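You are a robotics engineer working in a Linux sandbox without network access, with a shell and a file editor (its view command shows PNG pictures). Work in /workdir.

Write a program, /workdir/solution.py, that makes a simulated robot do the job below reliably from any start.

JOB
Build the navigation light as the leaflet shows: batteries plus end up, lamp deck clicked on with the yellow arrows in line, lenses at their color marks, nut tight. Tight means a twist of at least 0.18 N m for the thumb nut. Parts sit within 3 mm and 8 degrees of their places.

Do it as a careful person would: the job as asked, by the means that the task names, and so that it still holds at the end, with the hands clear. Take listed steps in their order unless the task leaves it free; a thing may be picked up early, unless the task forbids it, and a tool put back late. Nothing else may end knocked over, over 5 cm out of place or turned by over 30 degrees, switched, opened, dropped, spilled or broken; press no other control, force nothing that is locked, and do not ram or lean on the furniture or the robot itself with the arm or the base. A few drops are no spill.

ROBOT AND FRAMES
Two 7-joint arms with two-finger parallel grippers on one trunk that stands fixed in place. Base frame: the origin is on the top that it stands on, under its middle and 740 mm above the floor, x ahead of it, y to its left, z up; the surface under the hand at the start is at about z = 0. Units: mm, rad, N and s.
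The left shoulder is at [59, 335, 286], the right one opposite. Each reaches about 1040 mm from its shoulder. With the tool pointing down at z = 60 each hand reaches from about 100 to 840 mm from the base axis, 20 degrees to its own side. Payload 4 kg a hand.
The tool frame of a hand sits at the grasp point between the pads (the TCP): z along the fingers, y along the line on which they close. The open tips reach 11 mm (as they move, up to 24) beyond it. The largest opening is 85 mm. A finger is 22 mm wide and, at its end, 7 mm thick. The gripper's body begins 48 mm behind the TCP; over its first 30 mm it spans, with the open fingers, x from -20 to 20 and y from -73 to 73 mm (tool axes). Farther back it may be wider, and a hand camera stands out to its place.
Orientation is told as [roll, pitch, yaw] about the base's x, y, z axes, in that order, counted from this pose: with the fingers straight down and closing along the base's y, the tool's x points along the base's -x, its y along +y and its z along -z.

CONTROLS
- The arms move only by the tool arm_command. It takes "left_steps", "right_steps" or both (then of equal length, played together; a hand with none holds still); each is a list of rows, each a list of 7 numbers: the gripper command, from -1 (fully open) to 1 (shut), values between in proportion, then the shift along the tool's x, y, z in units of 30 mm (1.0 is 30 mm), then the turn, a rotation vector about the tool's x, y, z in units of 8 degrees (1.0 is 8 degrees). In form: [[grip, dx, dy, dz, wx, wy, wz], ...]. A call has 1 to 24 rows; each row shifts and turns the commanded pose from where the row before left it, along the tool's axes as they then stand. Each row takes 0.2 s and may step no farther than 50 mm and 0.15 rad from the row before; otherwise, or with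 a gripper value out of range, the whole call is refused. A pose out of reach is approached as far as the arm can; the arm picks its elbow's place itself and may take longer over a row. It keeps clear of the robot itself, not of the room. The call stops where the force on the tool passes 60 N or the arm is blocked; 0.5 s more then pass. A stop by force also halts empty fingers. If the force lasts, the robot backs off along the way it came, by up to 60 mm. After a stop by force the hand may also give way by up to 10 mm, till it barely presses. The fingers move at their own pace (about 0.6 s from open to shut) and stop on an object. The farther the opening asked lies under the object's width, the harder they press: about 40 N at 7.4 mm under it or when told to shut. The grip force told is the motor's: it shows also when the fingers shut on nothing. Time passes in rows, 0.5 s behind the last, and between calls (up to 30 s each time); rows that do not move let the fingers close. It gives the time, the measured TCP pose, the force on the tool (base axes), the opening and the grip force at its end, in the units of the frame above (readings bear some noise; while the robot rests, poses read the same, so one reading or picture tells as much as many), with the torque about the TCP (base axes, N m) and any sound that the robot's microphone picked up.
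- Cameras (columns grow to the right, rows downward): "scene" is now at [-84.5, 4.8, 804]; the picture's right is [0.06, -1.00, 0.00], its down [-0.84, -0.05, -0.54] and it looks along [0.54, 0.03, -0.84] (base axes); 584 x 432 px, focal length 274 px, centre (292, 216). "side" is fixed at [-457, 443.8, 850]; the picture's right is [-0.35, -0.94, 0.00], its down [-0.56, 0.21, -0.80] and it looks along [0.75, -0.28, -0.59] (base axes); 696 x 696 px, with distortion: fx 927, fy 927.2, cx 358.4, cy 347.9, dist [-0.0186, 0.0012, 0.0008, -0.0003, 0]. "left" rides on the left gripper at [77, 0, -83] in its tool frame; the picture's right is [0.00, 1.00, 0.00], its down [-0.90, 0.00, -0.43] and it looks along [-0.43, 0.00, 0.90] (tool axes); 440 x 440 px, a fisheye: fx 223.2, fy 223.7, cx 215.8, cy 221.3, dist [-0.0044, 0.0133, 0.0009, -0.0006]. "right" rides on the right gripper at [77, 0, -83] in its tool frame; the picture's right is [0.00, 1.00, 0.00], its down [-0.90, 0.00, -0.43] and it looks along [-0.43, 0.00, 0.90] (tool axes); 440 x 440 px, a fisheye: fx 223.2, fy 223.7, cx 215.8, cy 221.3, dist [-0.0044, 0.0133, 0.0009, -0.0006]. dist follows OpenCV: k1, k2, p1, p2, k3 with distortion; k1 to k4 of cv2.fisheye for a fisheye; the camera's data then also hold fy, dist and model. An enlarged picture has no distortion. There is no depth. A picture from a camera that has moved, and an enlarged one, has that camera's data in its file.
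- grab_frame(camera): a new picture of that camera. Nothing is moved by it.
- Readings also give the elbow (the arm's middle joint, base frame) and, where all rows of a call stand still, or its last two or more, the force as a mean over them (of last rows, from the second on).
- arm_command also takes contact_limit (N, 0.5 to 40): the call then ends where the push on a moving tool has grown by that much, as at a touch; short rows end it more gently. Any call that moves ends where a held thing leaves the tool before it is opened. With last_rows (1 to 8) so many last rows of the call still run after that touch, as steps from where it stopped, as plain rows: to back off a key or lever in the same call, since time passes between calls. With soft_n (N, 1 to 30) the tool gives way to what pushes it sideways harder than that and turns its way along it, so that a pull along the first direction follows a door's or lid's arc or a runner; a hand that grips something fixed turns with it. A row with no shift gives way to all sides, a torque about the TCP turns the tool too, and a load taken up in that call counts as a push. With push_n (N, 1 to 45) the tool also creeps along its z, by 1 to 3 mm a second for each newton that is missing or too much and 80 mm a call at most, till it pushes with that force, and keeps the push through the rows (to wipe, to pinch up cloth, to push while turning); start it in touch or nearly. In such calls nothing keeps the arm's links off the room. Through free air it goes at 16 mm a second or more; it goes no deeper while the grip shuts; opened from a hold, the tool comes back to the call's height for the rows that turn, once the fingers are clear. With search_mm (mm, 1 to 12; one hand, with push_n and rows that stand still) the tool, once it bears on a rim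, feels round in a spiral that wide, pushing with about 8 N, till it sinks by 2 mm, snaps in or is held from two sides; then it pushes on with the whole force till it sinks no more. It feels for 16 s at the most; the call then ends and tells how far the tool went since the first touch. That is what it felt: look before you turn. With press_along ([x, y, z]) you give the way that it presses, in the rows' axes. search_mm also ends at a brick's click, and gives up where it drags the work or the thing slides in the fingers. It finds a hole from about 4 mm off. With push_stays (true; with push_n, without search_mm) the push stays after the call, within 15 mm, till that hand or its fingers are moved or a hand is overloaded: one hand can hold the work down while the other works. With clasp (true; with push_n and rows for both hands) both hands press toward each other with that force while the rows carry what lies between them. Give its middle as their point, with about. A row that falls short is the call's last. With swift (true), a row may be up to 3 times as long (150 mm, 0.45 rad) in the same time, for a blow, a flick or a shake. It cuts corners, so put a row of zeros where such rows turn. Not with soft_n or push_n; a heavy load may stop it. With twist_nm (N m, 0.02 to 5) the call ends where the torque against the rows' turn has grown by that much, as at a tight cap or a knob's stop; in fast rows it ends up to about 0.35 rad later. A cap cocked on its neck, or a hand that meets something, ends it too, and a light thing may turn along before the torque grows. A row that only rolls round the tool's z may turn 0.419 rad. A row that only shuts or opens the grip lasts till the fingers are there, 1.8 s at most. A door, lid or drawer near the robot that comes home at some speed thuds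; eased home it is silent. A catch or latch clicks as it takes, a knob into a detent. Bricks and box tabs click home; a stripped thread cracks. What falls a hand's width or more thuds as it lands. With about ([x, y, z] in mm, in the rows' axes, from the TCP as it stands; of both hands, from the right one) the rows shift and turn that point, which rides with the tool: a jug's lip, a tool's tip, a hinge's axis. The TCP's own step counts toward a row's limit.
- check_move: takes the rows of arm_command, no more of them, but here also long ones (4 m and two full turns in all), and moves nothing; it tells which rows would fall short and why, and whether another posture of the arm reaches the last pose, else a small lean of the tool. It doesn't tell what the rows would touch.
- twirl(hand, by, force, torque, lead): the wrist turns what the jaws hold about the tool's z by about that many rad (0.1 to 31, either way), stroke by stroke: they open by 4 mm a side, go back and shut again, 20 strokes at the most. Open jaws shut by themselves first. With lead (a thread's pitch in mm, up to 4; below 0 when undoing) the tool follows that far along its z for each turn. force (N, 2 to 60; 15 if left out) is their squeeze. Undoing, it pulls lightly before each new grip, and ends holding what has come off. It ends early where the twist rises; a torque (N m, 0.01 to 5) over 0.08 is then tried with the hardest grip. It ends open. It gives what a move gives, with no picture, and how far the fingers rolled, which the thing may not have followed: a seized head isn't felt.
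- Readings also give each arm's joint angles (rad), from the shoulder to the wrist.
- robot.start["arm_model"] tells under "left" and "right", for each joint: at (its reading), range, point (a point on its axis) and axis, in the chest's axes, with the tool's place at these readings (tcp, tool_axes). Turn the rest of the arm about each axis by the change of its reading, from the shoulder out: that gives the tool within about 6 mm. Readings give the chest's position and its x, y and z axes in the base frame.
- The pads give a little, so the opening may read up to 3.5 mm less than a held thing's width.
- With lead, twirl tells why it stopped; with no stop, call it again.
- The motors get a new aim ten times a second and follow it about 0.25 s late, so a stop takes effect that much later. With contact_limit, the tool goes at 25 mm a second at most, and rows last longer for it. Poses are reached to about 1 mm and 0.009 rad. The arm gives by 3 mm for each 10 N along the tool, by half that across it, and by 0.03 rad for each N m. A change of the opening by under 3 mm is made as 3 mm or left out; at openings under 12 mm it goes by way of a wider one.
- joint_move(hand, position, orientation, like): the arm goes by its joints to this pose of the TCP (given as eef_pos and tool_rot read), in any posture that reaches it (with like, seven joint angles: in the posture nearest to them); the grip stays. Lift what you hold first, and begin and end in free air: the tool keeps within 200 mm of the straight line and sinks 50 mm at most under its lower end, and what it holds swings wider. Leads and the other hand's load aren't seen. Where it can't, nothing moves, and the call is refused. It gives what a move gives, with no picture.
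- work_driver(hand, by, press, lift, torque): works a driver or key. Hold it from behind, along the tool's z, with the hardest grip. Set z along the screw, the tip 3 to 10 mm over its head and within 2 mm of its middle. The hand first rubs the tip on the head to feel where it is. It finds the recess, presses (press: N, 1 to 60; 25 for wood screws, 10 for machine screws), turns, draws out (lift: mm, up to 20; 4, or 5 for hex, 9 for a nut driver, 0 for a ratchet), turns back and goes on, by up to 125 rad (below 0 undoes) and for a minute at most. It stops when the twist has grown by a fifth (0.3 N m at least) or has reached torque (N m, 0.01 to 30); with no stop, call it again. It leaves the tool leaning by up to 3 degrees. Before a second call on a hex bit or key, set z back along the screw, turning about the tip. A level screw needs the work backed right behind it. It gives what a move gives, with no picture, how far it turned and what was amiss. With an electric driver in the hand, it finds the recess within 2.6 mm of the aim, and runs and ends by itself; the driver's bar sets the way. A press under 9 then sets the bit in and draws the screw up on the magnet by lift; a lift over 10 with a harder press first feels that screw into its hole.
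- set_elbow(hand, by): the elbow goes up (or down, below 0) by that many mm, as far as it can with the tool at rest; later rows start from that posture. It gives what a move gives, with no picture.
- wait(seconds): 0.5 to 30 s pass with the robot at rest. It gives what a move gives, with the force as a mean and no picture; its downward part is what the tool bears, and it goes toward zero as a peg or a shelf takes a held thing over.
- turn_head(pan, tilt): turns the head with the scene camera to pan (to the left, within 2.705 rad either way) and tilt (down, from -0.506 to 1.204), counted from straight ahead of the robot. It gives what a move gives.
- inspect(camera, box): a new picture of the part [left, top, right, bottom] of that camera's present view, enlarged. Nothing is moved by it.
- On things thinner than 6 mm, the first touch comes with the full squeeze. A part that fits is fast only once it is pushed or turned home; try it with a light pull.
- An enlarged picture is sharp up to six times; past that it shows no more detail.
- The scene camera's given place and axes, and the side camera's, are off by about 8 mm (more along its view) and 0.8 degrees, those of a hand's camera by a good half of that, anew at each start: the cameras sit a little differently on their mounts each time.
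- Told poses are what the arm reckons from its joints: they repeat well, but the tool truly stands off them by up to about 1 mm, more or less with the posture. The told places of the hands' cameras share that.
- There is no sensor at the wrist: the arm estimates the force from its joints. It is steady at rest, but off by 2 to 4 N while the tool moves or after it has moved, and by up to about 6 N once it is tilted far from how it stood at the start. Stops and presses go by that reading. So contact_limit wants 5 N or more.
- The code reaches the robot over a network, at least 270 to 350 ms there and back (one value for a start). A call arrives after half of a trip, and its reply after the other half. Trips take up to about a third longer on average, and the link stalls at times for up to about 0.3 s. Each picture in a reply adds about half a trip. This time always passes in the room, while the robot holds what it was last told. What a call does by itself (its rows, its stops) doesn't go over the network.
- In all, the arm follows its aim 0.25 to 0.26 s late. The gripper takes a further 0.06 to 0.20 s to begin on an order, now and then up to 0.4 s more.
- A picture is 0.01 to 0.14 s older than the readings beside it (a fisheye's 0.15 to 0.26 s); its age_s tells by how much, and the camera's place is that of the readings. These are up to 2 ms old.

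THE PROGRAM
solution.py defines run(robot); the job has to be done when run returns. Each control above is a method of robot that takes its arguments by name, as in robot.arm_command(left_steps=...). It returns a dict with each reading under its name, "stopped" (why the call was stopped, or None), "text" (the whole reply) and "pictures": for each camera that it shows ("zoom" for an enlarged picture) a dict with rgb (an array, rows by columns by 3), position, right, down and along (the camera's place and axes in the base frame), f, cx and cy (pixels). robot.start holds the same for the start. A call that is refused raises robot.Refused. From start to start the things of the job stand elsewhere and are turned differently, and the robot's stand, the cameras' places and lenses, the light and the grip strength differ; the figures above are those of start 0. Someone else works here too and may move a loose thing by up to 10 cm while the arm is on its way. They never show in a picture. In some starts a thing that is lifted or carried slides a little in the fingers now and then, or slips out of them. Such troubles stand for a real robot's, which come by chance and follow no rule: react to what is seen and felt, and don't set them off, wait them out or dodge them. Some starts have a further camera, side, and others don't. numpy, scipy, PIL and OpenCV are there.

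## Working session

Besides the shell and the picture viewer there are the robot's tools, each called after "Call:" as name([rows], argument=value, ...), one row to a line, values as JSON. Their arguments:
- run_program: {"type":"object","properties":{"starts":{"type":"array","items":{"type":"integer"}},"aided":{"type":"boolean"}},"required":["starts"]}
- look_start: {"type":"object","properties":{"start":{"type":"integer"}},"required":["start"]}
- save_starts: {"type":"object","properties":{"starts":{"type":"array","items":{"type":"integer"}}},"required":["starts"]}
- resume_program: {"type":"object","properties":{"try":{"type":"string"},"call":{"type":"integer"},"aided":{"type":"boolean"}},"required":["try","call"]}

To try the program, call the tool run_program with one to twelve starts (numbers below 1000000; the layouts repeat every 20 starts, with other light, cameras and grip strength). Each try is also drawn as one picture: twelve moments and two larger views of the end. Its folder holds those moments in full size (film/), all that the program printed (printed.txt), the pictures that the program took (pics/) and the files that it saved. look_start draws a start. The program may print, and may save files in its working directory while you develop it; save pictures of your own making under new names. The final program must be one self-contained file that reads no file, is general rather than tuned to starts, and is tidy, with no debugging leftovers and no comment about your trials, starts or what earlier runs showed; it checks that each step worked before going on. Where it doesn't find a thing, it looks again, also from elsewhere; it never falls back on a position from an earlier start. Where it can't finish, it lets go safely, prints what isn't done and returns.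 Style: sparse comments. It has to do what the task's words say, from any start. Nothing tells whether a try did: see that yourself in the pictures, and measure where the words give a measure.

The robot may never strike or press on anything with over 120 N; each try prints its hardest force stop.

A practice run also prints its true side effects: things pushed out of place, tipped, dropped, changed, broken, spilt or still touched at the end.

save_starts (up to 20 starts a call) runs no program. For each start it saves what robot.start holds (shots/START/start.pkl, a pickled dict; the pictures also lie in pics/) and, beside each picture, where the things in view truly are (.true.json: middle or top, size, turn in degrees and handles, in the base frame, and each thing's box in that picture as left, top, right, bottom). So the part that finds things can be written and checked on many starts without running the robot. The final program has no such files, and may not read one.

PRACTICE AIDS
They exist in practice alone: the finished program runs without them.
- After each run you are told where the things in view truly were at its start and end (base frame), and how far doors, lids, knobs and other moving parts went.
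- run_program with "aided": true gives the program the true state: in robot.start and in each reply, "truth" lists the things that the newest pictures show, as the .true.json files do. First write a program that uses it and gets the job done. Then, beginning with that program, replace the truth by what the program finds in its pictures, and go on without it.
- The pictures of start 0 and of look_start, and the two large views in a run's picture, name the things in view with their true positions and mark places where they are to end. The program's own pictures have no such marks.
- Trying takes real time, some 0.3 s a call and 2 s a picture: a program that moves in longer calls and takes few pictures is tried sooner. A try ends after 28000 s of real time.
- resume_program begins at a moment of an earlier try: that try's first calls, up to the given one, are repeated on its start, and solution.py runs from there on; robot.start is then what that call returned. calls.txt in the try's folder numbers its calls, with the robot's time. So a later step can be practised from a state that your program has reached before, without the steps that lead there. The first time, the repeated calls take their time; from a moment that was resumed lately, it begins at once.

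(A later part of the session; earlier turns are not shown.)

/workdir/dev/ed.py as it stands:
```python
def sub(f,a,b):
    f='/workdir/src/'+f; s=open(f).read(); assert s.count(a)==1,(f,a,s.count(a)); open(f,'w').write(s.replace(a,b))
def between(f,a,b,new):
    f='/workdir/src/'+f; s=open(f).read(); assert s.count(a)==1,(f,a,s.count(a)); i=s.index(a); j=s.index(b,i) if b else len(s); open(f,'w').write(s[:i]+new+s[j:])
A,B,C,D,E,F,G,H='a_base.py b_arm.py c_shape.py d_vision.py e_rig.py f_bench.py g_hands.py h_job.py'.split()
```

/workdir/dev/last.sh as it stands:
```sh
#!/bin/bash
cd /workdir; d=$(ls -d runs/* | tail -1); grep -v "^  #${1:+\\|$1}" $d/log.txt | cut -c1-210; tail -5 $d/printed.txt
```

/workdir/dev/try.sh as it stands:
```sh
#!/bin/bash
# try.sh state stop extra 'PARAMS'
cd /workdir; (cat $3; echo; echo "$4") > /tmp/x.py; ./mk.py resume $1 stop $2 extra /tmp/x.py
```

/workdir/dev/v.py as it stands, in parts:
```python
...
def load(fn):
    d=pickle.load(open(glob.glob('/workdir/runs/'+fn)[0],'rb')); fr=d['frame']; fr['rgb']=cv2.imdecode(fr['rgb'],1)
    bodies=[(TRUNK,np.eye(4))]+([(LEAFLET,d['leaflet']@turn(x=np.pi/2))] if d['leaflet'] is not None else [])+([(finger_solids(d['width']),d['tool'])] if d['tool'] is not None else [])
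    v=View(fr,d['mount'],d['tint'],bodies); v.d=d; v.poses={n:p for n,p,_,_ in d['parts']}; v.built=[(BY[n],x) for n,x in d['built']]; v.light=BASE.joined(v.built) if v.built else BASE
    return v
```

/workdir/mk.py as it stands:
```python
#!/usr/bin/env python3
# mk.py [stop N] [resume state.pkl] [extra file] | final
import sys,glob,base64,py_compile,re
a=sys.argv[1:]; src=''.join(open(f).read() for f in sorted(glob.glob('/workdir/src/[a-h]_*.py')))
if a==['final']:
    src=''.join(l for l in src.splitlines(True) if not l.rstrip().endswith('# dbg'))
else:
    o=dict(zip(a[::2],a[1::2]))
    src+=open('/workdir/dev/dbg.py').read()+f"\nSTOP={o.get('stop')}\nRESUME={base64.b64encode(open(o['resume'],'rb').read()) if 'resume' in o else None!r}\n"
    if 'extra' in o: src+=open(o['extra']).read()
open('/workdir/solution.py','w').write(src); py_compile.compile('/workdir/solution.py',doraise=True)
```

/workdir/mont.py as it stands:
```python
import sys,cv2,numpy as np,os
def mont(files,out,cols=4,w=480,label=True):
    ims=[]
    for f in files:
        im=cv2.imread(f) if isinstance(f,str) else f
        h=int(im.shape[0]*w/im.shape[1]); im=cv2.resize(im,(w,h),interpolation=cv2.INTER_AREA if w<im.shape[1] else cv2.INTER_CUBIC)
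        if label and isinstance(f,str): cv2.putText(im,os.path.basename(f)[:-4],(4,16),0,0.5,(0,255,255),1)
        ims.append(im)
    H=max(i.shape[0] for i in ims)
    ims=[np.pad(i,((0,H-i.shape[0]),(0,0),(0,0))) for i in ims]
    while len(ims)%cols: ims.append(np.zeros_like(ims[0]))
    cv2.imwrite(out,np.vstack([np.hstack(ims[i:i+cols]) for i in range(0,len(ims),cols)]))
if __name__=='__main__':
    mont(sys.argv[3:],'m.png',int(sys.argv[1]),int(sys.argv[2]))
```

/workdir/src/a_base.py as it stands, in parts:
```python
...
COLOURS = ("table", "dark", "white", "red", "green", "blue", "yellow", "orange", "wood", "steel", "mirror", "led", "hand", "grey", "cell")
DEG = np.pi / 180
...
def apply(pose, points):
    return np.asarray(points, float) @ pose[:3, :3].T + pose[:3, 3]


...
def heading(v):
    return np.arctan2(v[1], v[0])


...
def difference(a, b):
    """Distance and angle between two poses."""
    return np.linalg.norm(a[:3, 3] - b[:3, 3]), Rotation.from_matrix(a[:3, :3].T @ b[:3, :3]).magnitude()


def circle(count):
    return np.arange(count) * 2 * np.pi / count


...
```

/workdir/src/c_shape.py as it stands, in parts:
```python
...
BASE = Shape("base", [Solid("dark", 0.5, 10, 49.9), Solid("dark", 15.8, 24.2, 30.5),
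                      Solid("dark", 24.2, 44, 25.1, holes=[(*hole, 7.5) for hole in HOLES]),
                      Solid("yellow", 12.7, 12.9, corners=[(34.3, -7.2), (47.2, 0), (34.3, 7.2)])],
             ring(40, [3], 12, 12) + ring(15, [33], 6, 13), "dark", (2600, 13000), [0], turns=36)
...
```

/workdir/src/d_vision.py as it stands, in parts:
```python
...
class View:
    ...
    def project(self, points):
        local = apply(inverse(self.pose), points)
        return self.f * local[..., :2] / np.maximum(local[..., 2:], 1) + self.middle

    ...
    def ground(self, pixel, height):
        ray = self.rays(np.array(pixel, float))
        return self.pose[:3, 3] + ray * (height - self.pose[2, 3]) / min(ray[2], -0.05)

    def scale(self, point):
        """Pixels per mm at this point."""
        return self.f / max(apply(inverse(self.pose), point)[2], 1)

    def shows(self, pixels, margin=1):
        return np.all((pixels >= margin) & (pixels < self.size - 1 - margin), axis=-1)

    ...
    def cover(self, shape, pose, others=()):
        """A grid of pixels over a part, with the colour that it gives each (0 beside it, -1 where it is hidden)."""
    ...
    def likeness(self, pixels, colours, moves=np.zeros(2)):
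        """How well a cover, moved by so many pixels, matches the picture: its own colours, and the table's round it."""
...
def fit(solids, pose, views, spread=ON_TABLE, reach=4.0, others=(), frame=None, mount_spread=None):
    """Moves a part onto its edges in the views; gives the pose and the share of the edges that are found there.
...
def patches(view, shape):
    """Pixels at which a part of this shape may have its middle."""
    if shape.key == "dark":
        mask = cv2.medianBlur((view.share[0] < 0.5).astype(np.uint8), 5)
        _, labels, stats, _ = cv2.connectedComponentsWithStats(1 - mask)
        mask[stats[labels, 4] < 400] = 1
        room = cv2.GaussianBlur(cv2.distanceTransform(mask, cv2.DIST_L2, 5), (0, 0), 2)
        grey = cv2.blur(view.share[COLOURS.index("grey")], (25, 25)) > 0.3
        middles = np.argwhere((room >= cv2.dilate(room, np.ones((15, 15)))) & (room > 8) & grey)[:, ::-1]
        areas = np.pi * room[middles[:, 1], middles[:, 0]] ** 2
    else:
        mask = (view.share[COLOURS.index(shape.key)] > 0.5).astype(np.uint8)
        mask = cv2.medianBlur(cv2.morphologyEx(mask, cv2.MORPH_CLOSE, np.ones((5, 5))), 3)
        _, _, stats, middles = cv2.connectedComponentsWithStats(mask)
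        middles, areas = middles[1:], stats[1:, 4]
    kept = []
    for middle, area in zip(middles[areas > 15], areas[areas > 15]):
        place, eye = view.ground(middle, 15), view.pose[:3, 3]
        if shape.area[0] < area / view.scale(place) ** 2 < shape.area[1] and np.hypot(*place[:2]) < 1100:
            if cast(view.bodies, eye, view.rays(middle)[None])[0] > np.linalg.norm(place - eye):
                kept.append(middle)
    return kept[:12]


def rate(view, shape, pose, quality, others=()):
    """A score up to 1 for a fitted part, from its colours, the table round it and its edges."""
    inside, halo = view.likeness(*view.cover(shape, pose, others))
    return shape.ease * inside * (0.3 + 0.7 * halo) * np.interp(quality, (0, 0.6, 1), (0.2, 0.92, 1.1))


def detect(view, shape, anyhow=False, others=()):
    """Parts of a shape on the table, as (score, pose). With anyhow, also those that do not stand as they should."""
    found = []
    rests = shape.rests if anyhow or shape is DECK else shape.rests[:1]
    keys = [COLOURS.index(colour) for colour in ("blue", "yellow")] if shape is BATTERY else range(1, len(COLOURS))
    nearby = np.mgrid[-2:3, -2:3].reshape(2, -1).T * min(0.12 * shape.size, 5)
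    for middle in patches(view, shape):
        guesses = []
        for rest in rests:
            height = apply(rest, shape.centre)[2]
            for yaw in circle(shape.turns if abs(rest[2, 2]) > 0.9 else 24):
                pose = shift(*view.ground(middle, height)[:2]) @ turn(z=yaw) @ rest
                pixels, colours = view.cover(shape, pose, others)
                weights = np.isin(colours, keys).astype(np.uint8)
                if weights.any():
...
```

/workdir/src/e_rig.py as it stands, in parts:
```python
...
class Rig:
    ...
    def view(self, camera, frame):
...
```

```bash
cd /workdir && dev/last.sh 'measure\|   grip\|STATE\|pick'; dev/try.sh runs/026_start22/state_133.pkl 5 dev/x_seal.py 'PRE=0;OFF=-2;PUSH=6'
```

```text
grip side 60.816417022500644
   T [([418.0, -224.0, 72.0], -157.0, 0)] [([416.0, -224.0, 22.0], 19.0, 0)]
   seal q0.98 (-0.1 0.4 35.8|y-135.8 t12.6) low@-115 TRUE d[ 0.4 -0.3 -0.3] y-156.0 t13 base (415.9 -224.0 -0.0|y108.3 t0.0)
   inner 22.5304019269988 20.966268794668963
   seal pressed to 49.61861847228246
   T [([416.0, -224.0, 40.0], -157.0, 11)] [([416.0, -224.0, 22.0], 19.0, 0)]
   T 47.91861847228246 [([416.0, -224.0, 39.0], -158.0, 11)] [([416.0, -224.0, 22.0], 19.0, 0)]
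   T 46.11861847228246 [([416.0, -224.0, 39.0], -159.0, 11)] [([416.0, -224.0, 22.0], 19.0, 0)]
   T 44.518618472282455 [([416.0, -224.0, 39.0], -159.0, 11)] [([416.0, -224.0, 22.0], 19.0, 0)]
   seal q1.08 (-0.1 0.3 33.6|y157.1 t9.8) low@174 TRUE d[ 0.  -0.9 -1.5] y-159.0 t11 base (416.1 -224.0 -0.0|y108.4 t0.0)
   inner 22.736399209303706 18.75970492561867
   seal pressed to 44.35580458114832
   T [([416.0, -223.0, 28.0], -159.0, 0)] [([416.0, -224.0, 22.0], 19.0, 0)]
   T 41.855804581148334 [([416.0, -223.0, 28.0], -159.0, 0)] [([416.0, -224.0, 22.0], 19.0, 0)]
   T 41.355804581148334 [([416.0, -223.0, 28.0], -159.0, 0)] [([416.0, -224.0, 22.0], 19.0, 0)]
   T 41.15580458114833 [([416.0, -223.0, 28.0], -164.0, 0)] [([416.0, -224.0, 22.0], 19.0, 0)]
   seal q0.94 (0.3 -0.5 24.2|y-0.0 t2.5) low@86 TRUE d[-0.5  0.1  0.2] y-164.0 t0 base (415.3 -223.3 -0.0|y108.5 t0.0)
```

Call:
resume_program(try="026_start22", call=133, aided=true)

```text
start 22: the program ran to its end; ended at 268 s after 35 calls; force stops 0; side effects: none; picture: runs/031_start22/film.png
truly, at the start (base frame, mm): light base middle [284.0, 115.0, 22.0], turned -40.0 degrees; battery middle [272.0, 216.0, 25.0], turned -79.0 degrees; battery middle [544.0, 392.0, 25.0], turned -130.0 degrees; battery middle [360.0, -2.0, 25.0], turned -171.0 degrees; battery middle [255.0, -87.0, 25.0], turned 13.0 degrees; seal ring middle [444.0, -13.0, 4.0], turned 73.0 degrees; lamp ring middle [296.0, -11.0, 10.0], turned -86.0 degrees; lens segment middle [496.0, 73.0, 18.0], turned 127.0 degrees; lens segment middle [530.0, 223.0, 18.0], turned 37.0 degrees; lens segment middle [490.0, 291.0, 18.0], turned -69.0 degrees; lid middle [285.0, -175.0, 8.0], turned 19.0 degrees; lamp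 deck middle [167.0, -182.0, 32.0], turned -36.0 degrees; thumb nut middle [426.0, -258.0, 8.0], turned -48.0 degrees; navigation light leaflet middle [651.0, -92.0, 133.0], turned -92.0 degrees; cell block middle [420.0, 168.0, 9.0], turned -90.0 degrees
truly, at the end (base frame, mm): light base middle [284.0, 115.0, 22.0], turned -40.0 degrees; battery middle [282.0, 129.0, 43.0], turned -105.0 degrees; battery middle [270.0, 114.0, 43.0], turned 74.0 degrees; battery middle [285.0, 102.0, 43.0], turned -156.0 degrees; battery middle [298.0, 117.0, 43.0], turned -42.0 degrees; seal ring middle [283.0, 115.0, 28.0], turned 100.0 degrees; lamp ring middle [296.0, -11.0, 10.0], turned -86.0 degrees; lens segment middle [496.0, 73.0, 18.0], turned 127.0 degrees; lens segment middle [530.0, 223.0, 18.0], turned 37.0 degrees; lens segment middle [490.0, 291.0, 18.0], turned -69.0 degrees; lid middle [285.0, -175.0, 8.0], turned 19.0 degrees; lamp deck middle [167.0, -182.0, 32.0], turned -36.0 degrees; thumb nut middle [426.0, -258.0, 8.0], turned -48.0 degrees; cell block middle [420.0, 168.0, 9.0], turned -90.0 degrees; navigation light leaflet middle [651.0, -92.0, 133.0], turned -92.0 degrees
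```

```bash
cd /workdir && dev/last.sh 'measure\|   grip\|STATE\|pick'
```

```text
grip side -139.52570806281756
   T [([284.0, 116.0, 71.0], 102.0, 1)] [([284.0, 115.0, 22.0], -40.0, 0)]
   seal q0.91 (-0.6 -0.1 34.0|y113.3 t9.1) low@47 TRUE d[-2.4 -0.5 -1.1] y102.0 t12 base (282.0 114.4 0.0|y50.2 t0.0)
   inner 23.462945846194913 21.794588217720147
   seal pressed to 48.28874486734418
   T [([284.0, 115.0, 39.0], 101.0, 10)] [([284.0, 115.0, 22.0], -40.0, 0)]
   T 45.088744867344175 [([284.0, 115.0, 38.0], 100.0, 10)] [([284.0, 115.0, 22.0], -40.0, 0)]
   T 42.48874486734417 [([283.0, 115.0, 28.0], 100.0, 0)] [([284.0, 115.0, 22.0], -40.0, 0)]
   T 42.98874486734417 [([283.0, 115.0, 28.0], 100.0, 0)] [([284.0, 115.0, 22.0], -40.0, 0)]
   seal q1.04 (-0.7 0.2 24.3|y0.0 t1.3) low@-64 TRUE d[-1.1 -1.5  0.3] y100.0 t0 base (282.4 113.9 -0.0|y50.4 t0.0)
```

```bash
cd /workdir && ls runs/026_start22/o2[6-9]*; python mont.py 3 500 $(ls runs/026_start22/o2[6-9]* | tail -9); awk '/green lens height -0.4 off . 0.06/,/STATE 298/' runs/026_start22/log.txt | cut -c1-150
```

```text
runs/026_start22/o261_left_measure.jpg
runs/026_start22/o262_left_grip.jpg
runs/026_start22/o275_left_measure.jpg
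runs/026_start22/o276_left_stock.jpg
runs/026_start22/o278_left_stock.jpg
runs/026_start22/o287_scene_stock.jpg
runs/026_start22/o298_left_confirm.jpg
   green lens height -0.4 off [ 0.06 -0.01]
  #273 [466.5] arm_c l  p[307.5, 112.6, 121.7] r[0.0, -0.003, 1.466] F[0.2, 2.1, -1.1] Tz-0.17 w12.8/0.0  
  #274 [468.4] arm_c l  p[307.1, 112.3, 183.0] r[0.0, -0.002, 1.466] F[-1.3, 0.9, -2.1] Tz-0.22 w12.8/0.1  
   measure base 0.00 (281.6 114.9 -0.0|y50.9 t0.0) was (281.7 114.6 -0.0|y49.9 t0.0) TRUE d[-1.3 -1.4 46.2] y-40.0 t0
search base [281.73 114.57  68.24]
  #277 [473.2] joint l  p[281.6, 103.9, 249.9] r[0.0, 0.0, 1.571] F[-0.4, 1.9, -1.6] Tz-0.27 w12.8/0.0  
  #279 [477.0] joint l  p[510.9, 328.4, 644.1] r[-0.624, 0.531, 2.187] F[-0.4, 2.9, -2.5] Tz-0.53 w12.8/0.0  
   seen red lens 0.92 (512.6 54.2 0.0|y127.7 t0.0) was (512.6 54.2 0.0|y127.8 t0.0)
   seen cell block 0.90 (420.5 167.1 0.0|y90.6 t0.0) was (420.6 165.4 0.0|y90.5 t0.0)
   seen thumb nut 0.90 (432.1 -268.5 0.0|y0.0 t0.0) was (432.2 -268.4 0.0|y-0.0 t0.0)
   seen lid 0.87 (286.9 -183.2 -0.0|y-0.0 t0.0) was (287.0 -183.1 -0.0|y0.0 t0.0)
   seen base 0.67 (281.0 115.0 0.0|y50.5 t0.0) was None
   confirm green lens q0.99 (-0.5 1.3 -0.6|y-1.4 t0.5) TRUE d[-2.   0.8 -0.2] y-8.0 t0
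STATE 298 9
```

View /workdir/m.png

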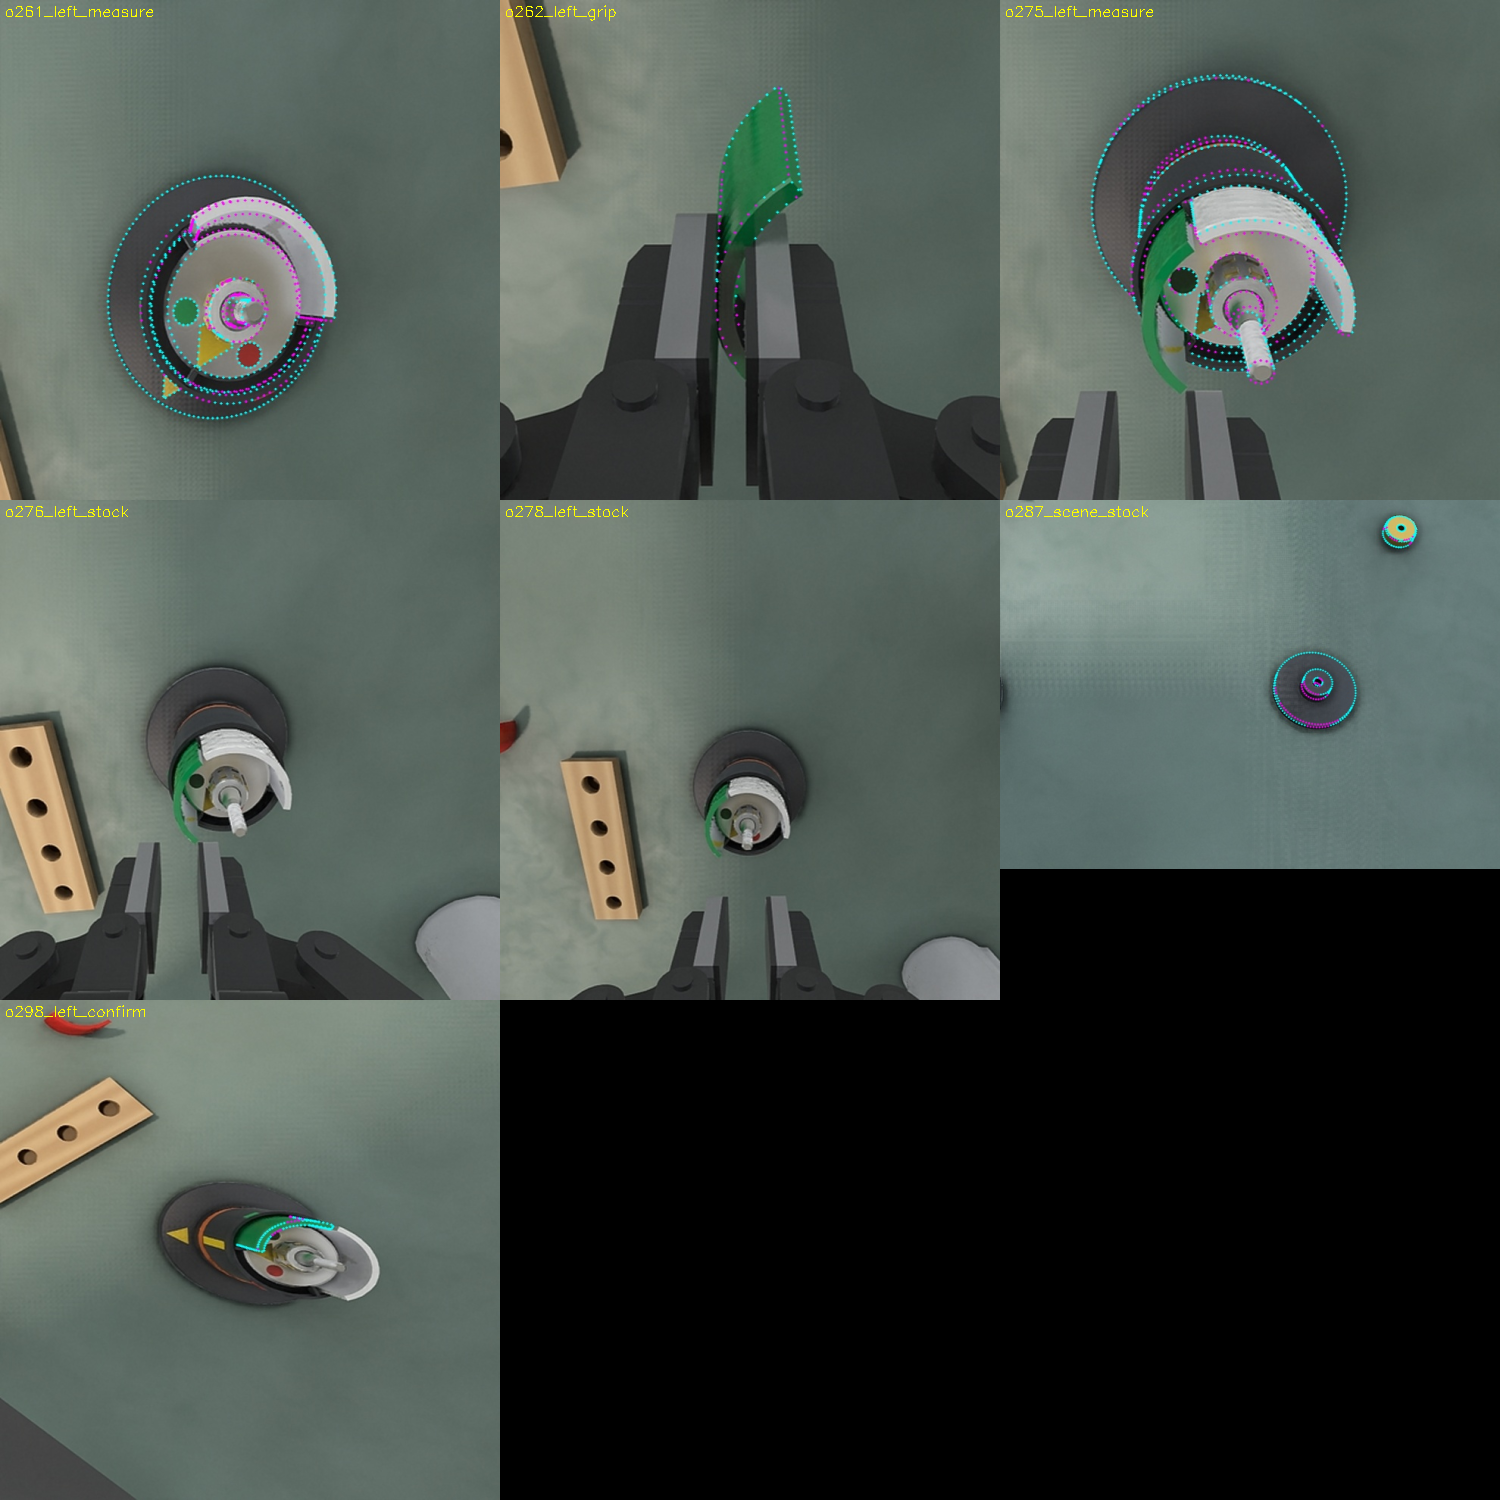

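```bash
cd /workdir/dev && cat > t2.py <<'X'
from v import *
for fn in sys.argv[1:]:
    v=load(fn); L=v.light; b=v.poses['base']
    if b is None: b=load('026_start22/v275*').poses['base']
    p,q=fit(L.solids,b,[v],reach=2.7); print(fn,'true rate',rate(v,L,p,q),q,v.likeness(*v.cover(L,p)), 'patches',patches(v,L), v.project(apply(b,L.centre)))
    t=time.time(); print([(round(s,2),np.round(p[:2,3],1),round(heading(p[:,0])/DEG)) for s,p in detect(v,L,True)],time.time()-t)
X
python t2.py '026_start22/v276*' '026_start22/v278*'
```

```text
026_start22/v276* true rate 0.6961610969732763 0.6275073545395307 (np.float64(0.8001433250681431), np.float64(0.904494909338049)) patches [array([189, 187])] [196.34 239.39]
[] 0.975048303604126
026_start22/v278* true rate 0.7003818815553703 0.5987255538048504 (np.float64(0.8067684721980909), np.float64(0.9217049020235656)) patches [] [217.74 272.64]
[] 0.005803823471069336
```

```bash
cd /workdir/dev && cat > t2.py <<'X'
from v import *
import os
for run in sys.argv[1:]:
  last=None
  for fn in sorted(glob.glob(f'/workdir/runs/{run}/v*.pkl')):
    v=load(fn[len('/workdir/runs/'):]); L=v.light; b=v.poses['base']
    if b is None: b=last
    last=b
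    if b is None or not v.built: continue
    if v.shows(v.project(apply(b,L.hull))).mean()<0.9: continue
    p,q=fit(L.solids,b,[v],reach=8); r=rate(v,L,p,q)
    t=time.time(); d=detect(v,L,True); d=sorted(d,key=lambda x:-x[0])
    ok=d and d[0][0]>.47 and difference(d[0][1],p)[0]<4
    print(os.path.basename(fn)[1:9],len(v.built),f'r{r:.2f}','ok ' if ok else 'BAD',len(patches(v,L)),[(round(s,2),round(difference(x,p)[0]),round(difference(x,p)[1]/DEG)) for s,x in d[:2]],round(time.time()-t,1))
X
python t2.py 026_start22 | sed 's/np.float64//g'
```

```text
077_righ 1 r0.85 ok  1 [((0.85), 0, 0)] 0.2
089_righ 1 r0.85 ok  1 [((0.85), 0, 0)] 0.2
099_righ 2 r0.85 ok  1 [((0.85), 0, 0)] 0.2
111_righ 2 r0.79 ok  1 [((0.8), 0, 0)] 0.4
112_righ 2 r0.80 BAD 0 [] 0.0
122_left 3 r0.80 ok  1 [((0.8), 0, 0)] 0.4
132_left 3 r0.82 ok  1 [((0.82), 0, 0)] 0.5
142_left 4 r0.75 ok  1 [((0.75), 0, 0)] 0.5
155_left 4 r0.68 ok  1 [((0.68), 0, 0)] 0.5
156_left 4 r0.67 ok  1 [((0.67), 0, 0)] 0.6
165_left 4 r0.71 ok  1 [((0.7), 0, 0)] 0.6
166_left 4 r0.72 BAD 0 [] 0.0
195_left 5 r0.89 ok  1 [((0.89), 0, 0)] 0.3
208_left 5 r0.24 BAD 1 [] 0.6
209_left 5 r0.25 BAD 1 [] 0.6
219_left 6 r0.91 ok  1 [((0.91), 0, 0)] 0.4
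231_left 6 r0.88 BAD 0 [] 0.0
241_left 7 r0.89 ok  1 [((0.89), 0, 0)] 0.4
251_left 7 r0.77 ok  1 [((0.77), 0, 0)] 1.0
252_left 7 r0.64 BAD 1 [] 0.7
261_left 8 r0.84 ok  1 [((0.84), 0, 0)] 0.9
275_left 8 r0.72 BAD 1 [] 1.0
276_left 8 r0.70 BAD 1 [] 0.9
278_left 8 r0.70 BAD 0 [] 0.0
288_scen 8 r0.67 ok  1 [((0.67), 0, 0)] 0.9
298_left 8 r0.63 BAD 0 [] 0.0
309_righ 9 r0.71 BAD 1 [] 1.0
323_righ 9 r0.64 BAD 1 [] 1.0
333_righ 10 r0.62 BAD 1 [] 1.0
343_righ 10 r0.30 BAD 2 [] 2.3
344_righ 10 r0.26 BAD 2 [] 2.3
363_righ 11 r0.96 ok  1 [((0.95), 0, 120)] 0.4
383_righ 11 r0.70 BAD 2 [] 1.4
390_righ 11 r0.67 BAD 3 [] 1.7
397_righ 11 r0.66 BAD 2 [] 1.5
404_righ 11 r0.67 BAD 3 [] 2.2
411_righ 11 r0.62 BAD 2 [] 1.4
418_righ 11 r0.63 BAD 2 [] 1.4
425_righ 11 r0.68 ok  2 [((0.68), 0, 0)] 2.5
```

```bash
cd /workdir/dev && python - <<'X'
from ed import *
sub(D,'''    nearby = np.mgrid[-2:3, -2:3].reshape(2, -1).T * min(0.12 * shape.size, 5)
''','''    steps = 6 if shape.name == BASE.name and shape is not BASE else 2
    nearby = np.mgrid[-steps:steps + 1, -steps:steps + 1].reshape(2, -1).T * min(0.12 * shape.size, 5)
''')
sub(D,'''grey = cv2.blur(view.share[COLOURS.index("grey")], (25, 25)) > 0.3''','''grey = cv2.dilate(cv2.blur(view.share[COLOURS.index("grey")], (25, 25)), np.ones((25, 25))) > 0.3''')
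X
python t2.py 026_start22 026_start21 | sed 's/np.float64//g' | awk '/BAD/{print} /ok/{n++} END{print n" ok"}'
```

```text
208_left 5 r0.24 BAD 1 [] 0.7
209_left 5 r0.25 BAD 1 [] 0.7
231_left 6 r0.88 BAD 0 [] 0.0
252_left 7 r0.64 BAD 2 [] 1.5
278_left 8 r0.70 BAD 0 [] 0.0
323_righ 9 r0.64 BAD 1 [] 1.2
343_righ 10 r0.30 BAD 2 [] 2.7
344_righ 10 r0.26 BAD 2 [] 2.6
411_righ 11 r0.62 BAD 4 [] 3.2
418_righ 11 r0.63 BAD 4 [] 3.3
253_righ 5 r0.04 BAD 0 [] 0.0
269_righ 5 r0.51 BAD 1 [((0.32), 5, 110)] 0.8
303_righ 5 r0.24 BAD 3 [] 2.0
304_righ 5 r0.23 BAD 2 [] 1.4
347_left 7 r0.78 BAD 0 [] 0.0
348_left 7 r0.76 BAD 4 [] 3.7
395_righ 9 r0.60 BAD 0 [] 0.0
436_left 10 r0.30 BAD 2 [((0.31), 0, 88), ((0.31), 0, 88)] 2.5
437_left 10 r0.26 BAD 2 [] 2.4
65 ok
```

```bash
cd /workdir/dev && cat > t3.py <<'X'
from v import *
ims=[]
for fn in ['026_start22/v231*','026_start22/v278*','026_start21/v347*','026_start21/v395*','026_start22/v252*','026_start22/v323*','026_start22/v411*','026_start21/v348*']:
    view=load(fn)
    mask = cv2.medianBlur((view.share[0] < 0.5).astype(np.uint8), 5)
    _, labels, stats, _ = cv2.connectedComponentsWithStats(1 - mask)
    mask[stats[labels, 4] < 400] = 1
    room = cv2.GaussianBlur(cv2.distanceTransform(mask, cv2.DIST_L2, 5), (0, 0), 2)
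    middles = np.argwhere((room >= cv2.dilate(room, np.ones((15, 15)))) & (room > 8))[:, ::-1]
    im=view.rgb[...,::-1].copy(); im[mask>0]=im[mask>0]//2+np.array([100,0,100],'u1')
    out=[]
    for m in middles:
        a=np.pi*room[m[1],m[0]]**2/view.scale(view.ground(m,15))**2; out.append((tuple(m.tolist()),int(a))); cv2.circle(im,tuple(m.tolist()),int(room[m[1],m[0]]),(0,255,255),1)
    print(fn,out); ims.append(im)
cv2.imwrite('/workdir/m.png',np.vstack([np.hstack(ims[:4]),np.hstack(ims[4:])]))
X
python t3.py
```

```text
026_start22/v231* [((230, 119), 1848), ((256, 129), 1777), ((245, 254), 2262), ((225, 262), 2348), ((118, 439), 1911), ((320, 439), 1704)]
026_start22/v278* [((0, 208), 519), ((219, 231), 2370), ((83, 255), 1935), ((229, 286), 1381), ((188, 289), 247), ((91, 439), 731), ((167, 439), 4593), ((264, 439), 4288), ((338, 439), 842), ((403, 439), 13286)]
026_start21/v347* [((255, 129), 2442), ((281, 139), 2349), ((264, 268), 1922), ((50, 274), 465), ((234, 439), 1526), ((378, 439), 1516)]
026_start21/v395* [((228, 109), 940), ((130, 141), 884), ((264, 202), 804), ((155, 216), 1661), ((279, 251), 623), ((214, 301), 2268), ((79, 439), 1230), ((217, 439), 1424)]
026_start22/v252* [((0, 0), 7159), ((176, 0), 4034), ((237, 91), 2589), ((180, 230), 2113), ((145, 439), 1003), ((348, 439), 952)]
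026_start22/v323* [((211, 110), 923), ((244, 189), 372), ((270, 202), 680), ((155, 215), 1764), ((205, 297), 2640), ((61, 439), 1679), ((206, 439), 1335)]
026_start22/v411* [((225, 161), 6914), ((222, 289), 9900), ((236, 335), 8979), ((95, 346), 625), ((287, 393), 8129), ((66, 439), 2250), ((303, 439), 10046)]
026_start21/v348* [((0, 0), 4856), ((116, 0), 3305), ((140, 0), 3373), ((188, 0), 3704), ((189, 234), 1994), ((158, 439), 799), ((348, 439), 799)]
```

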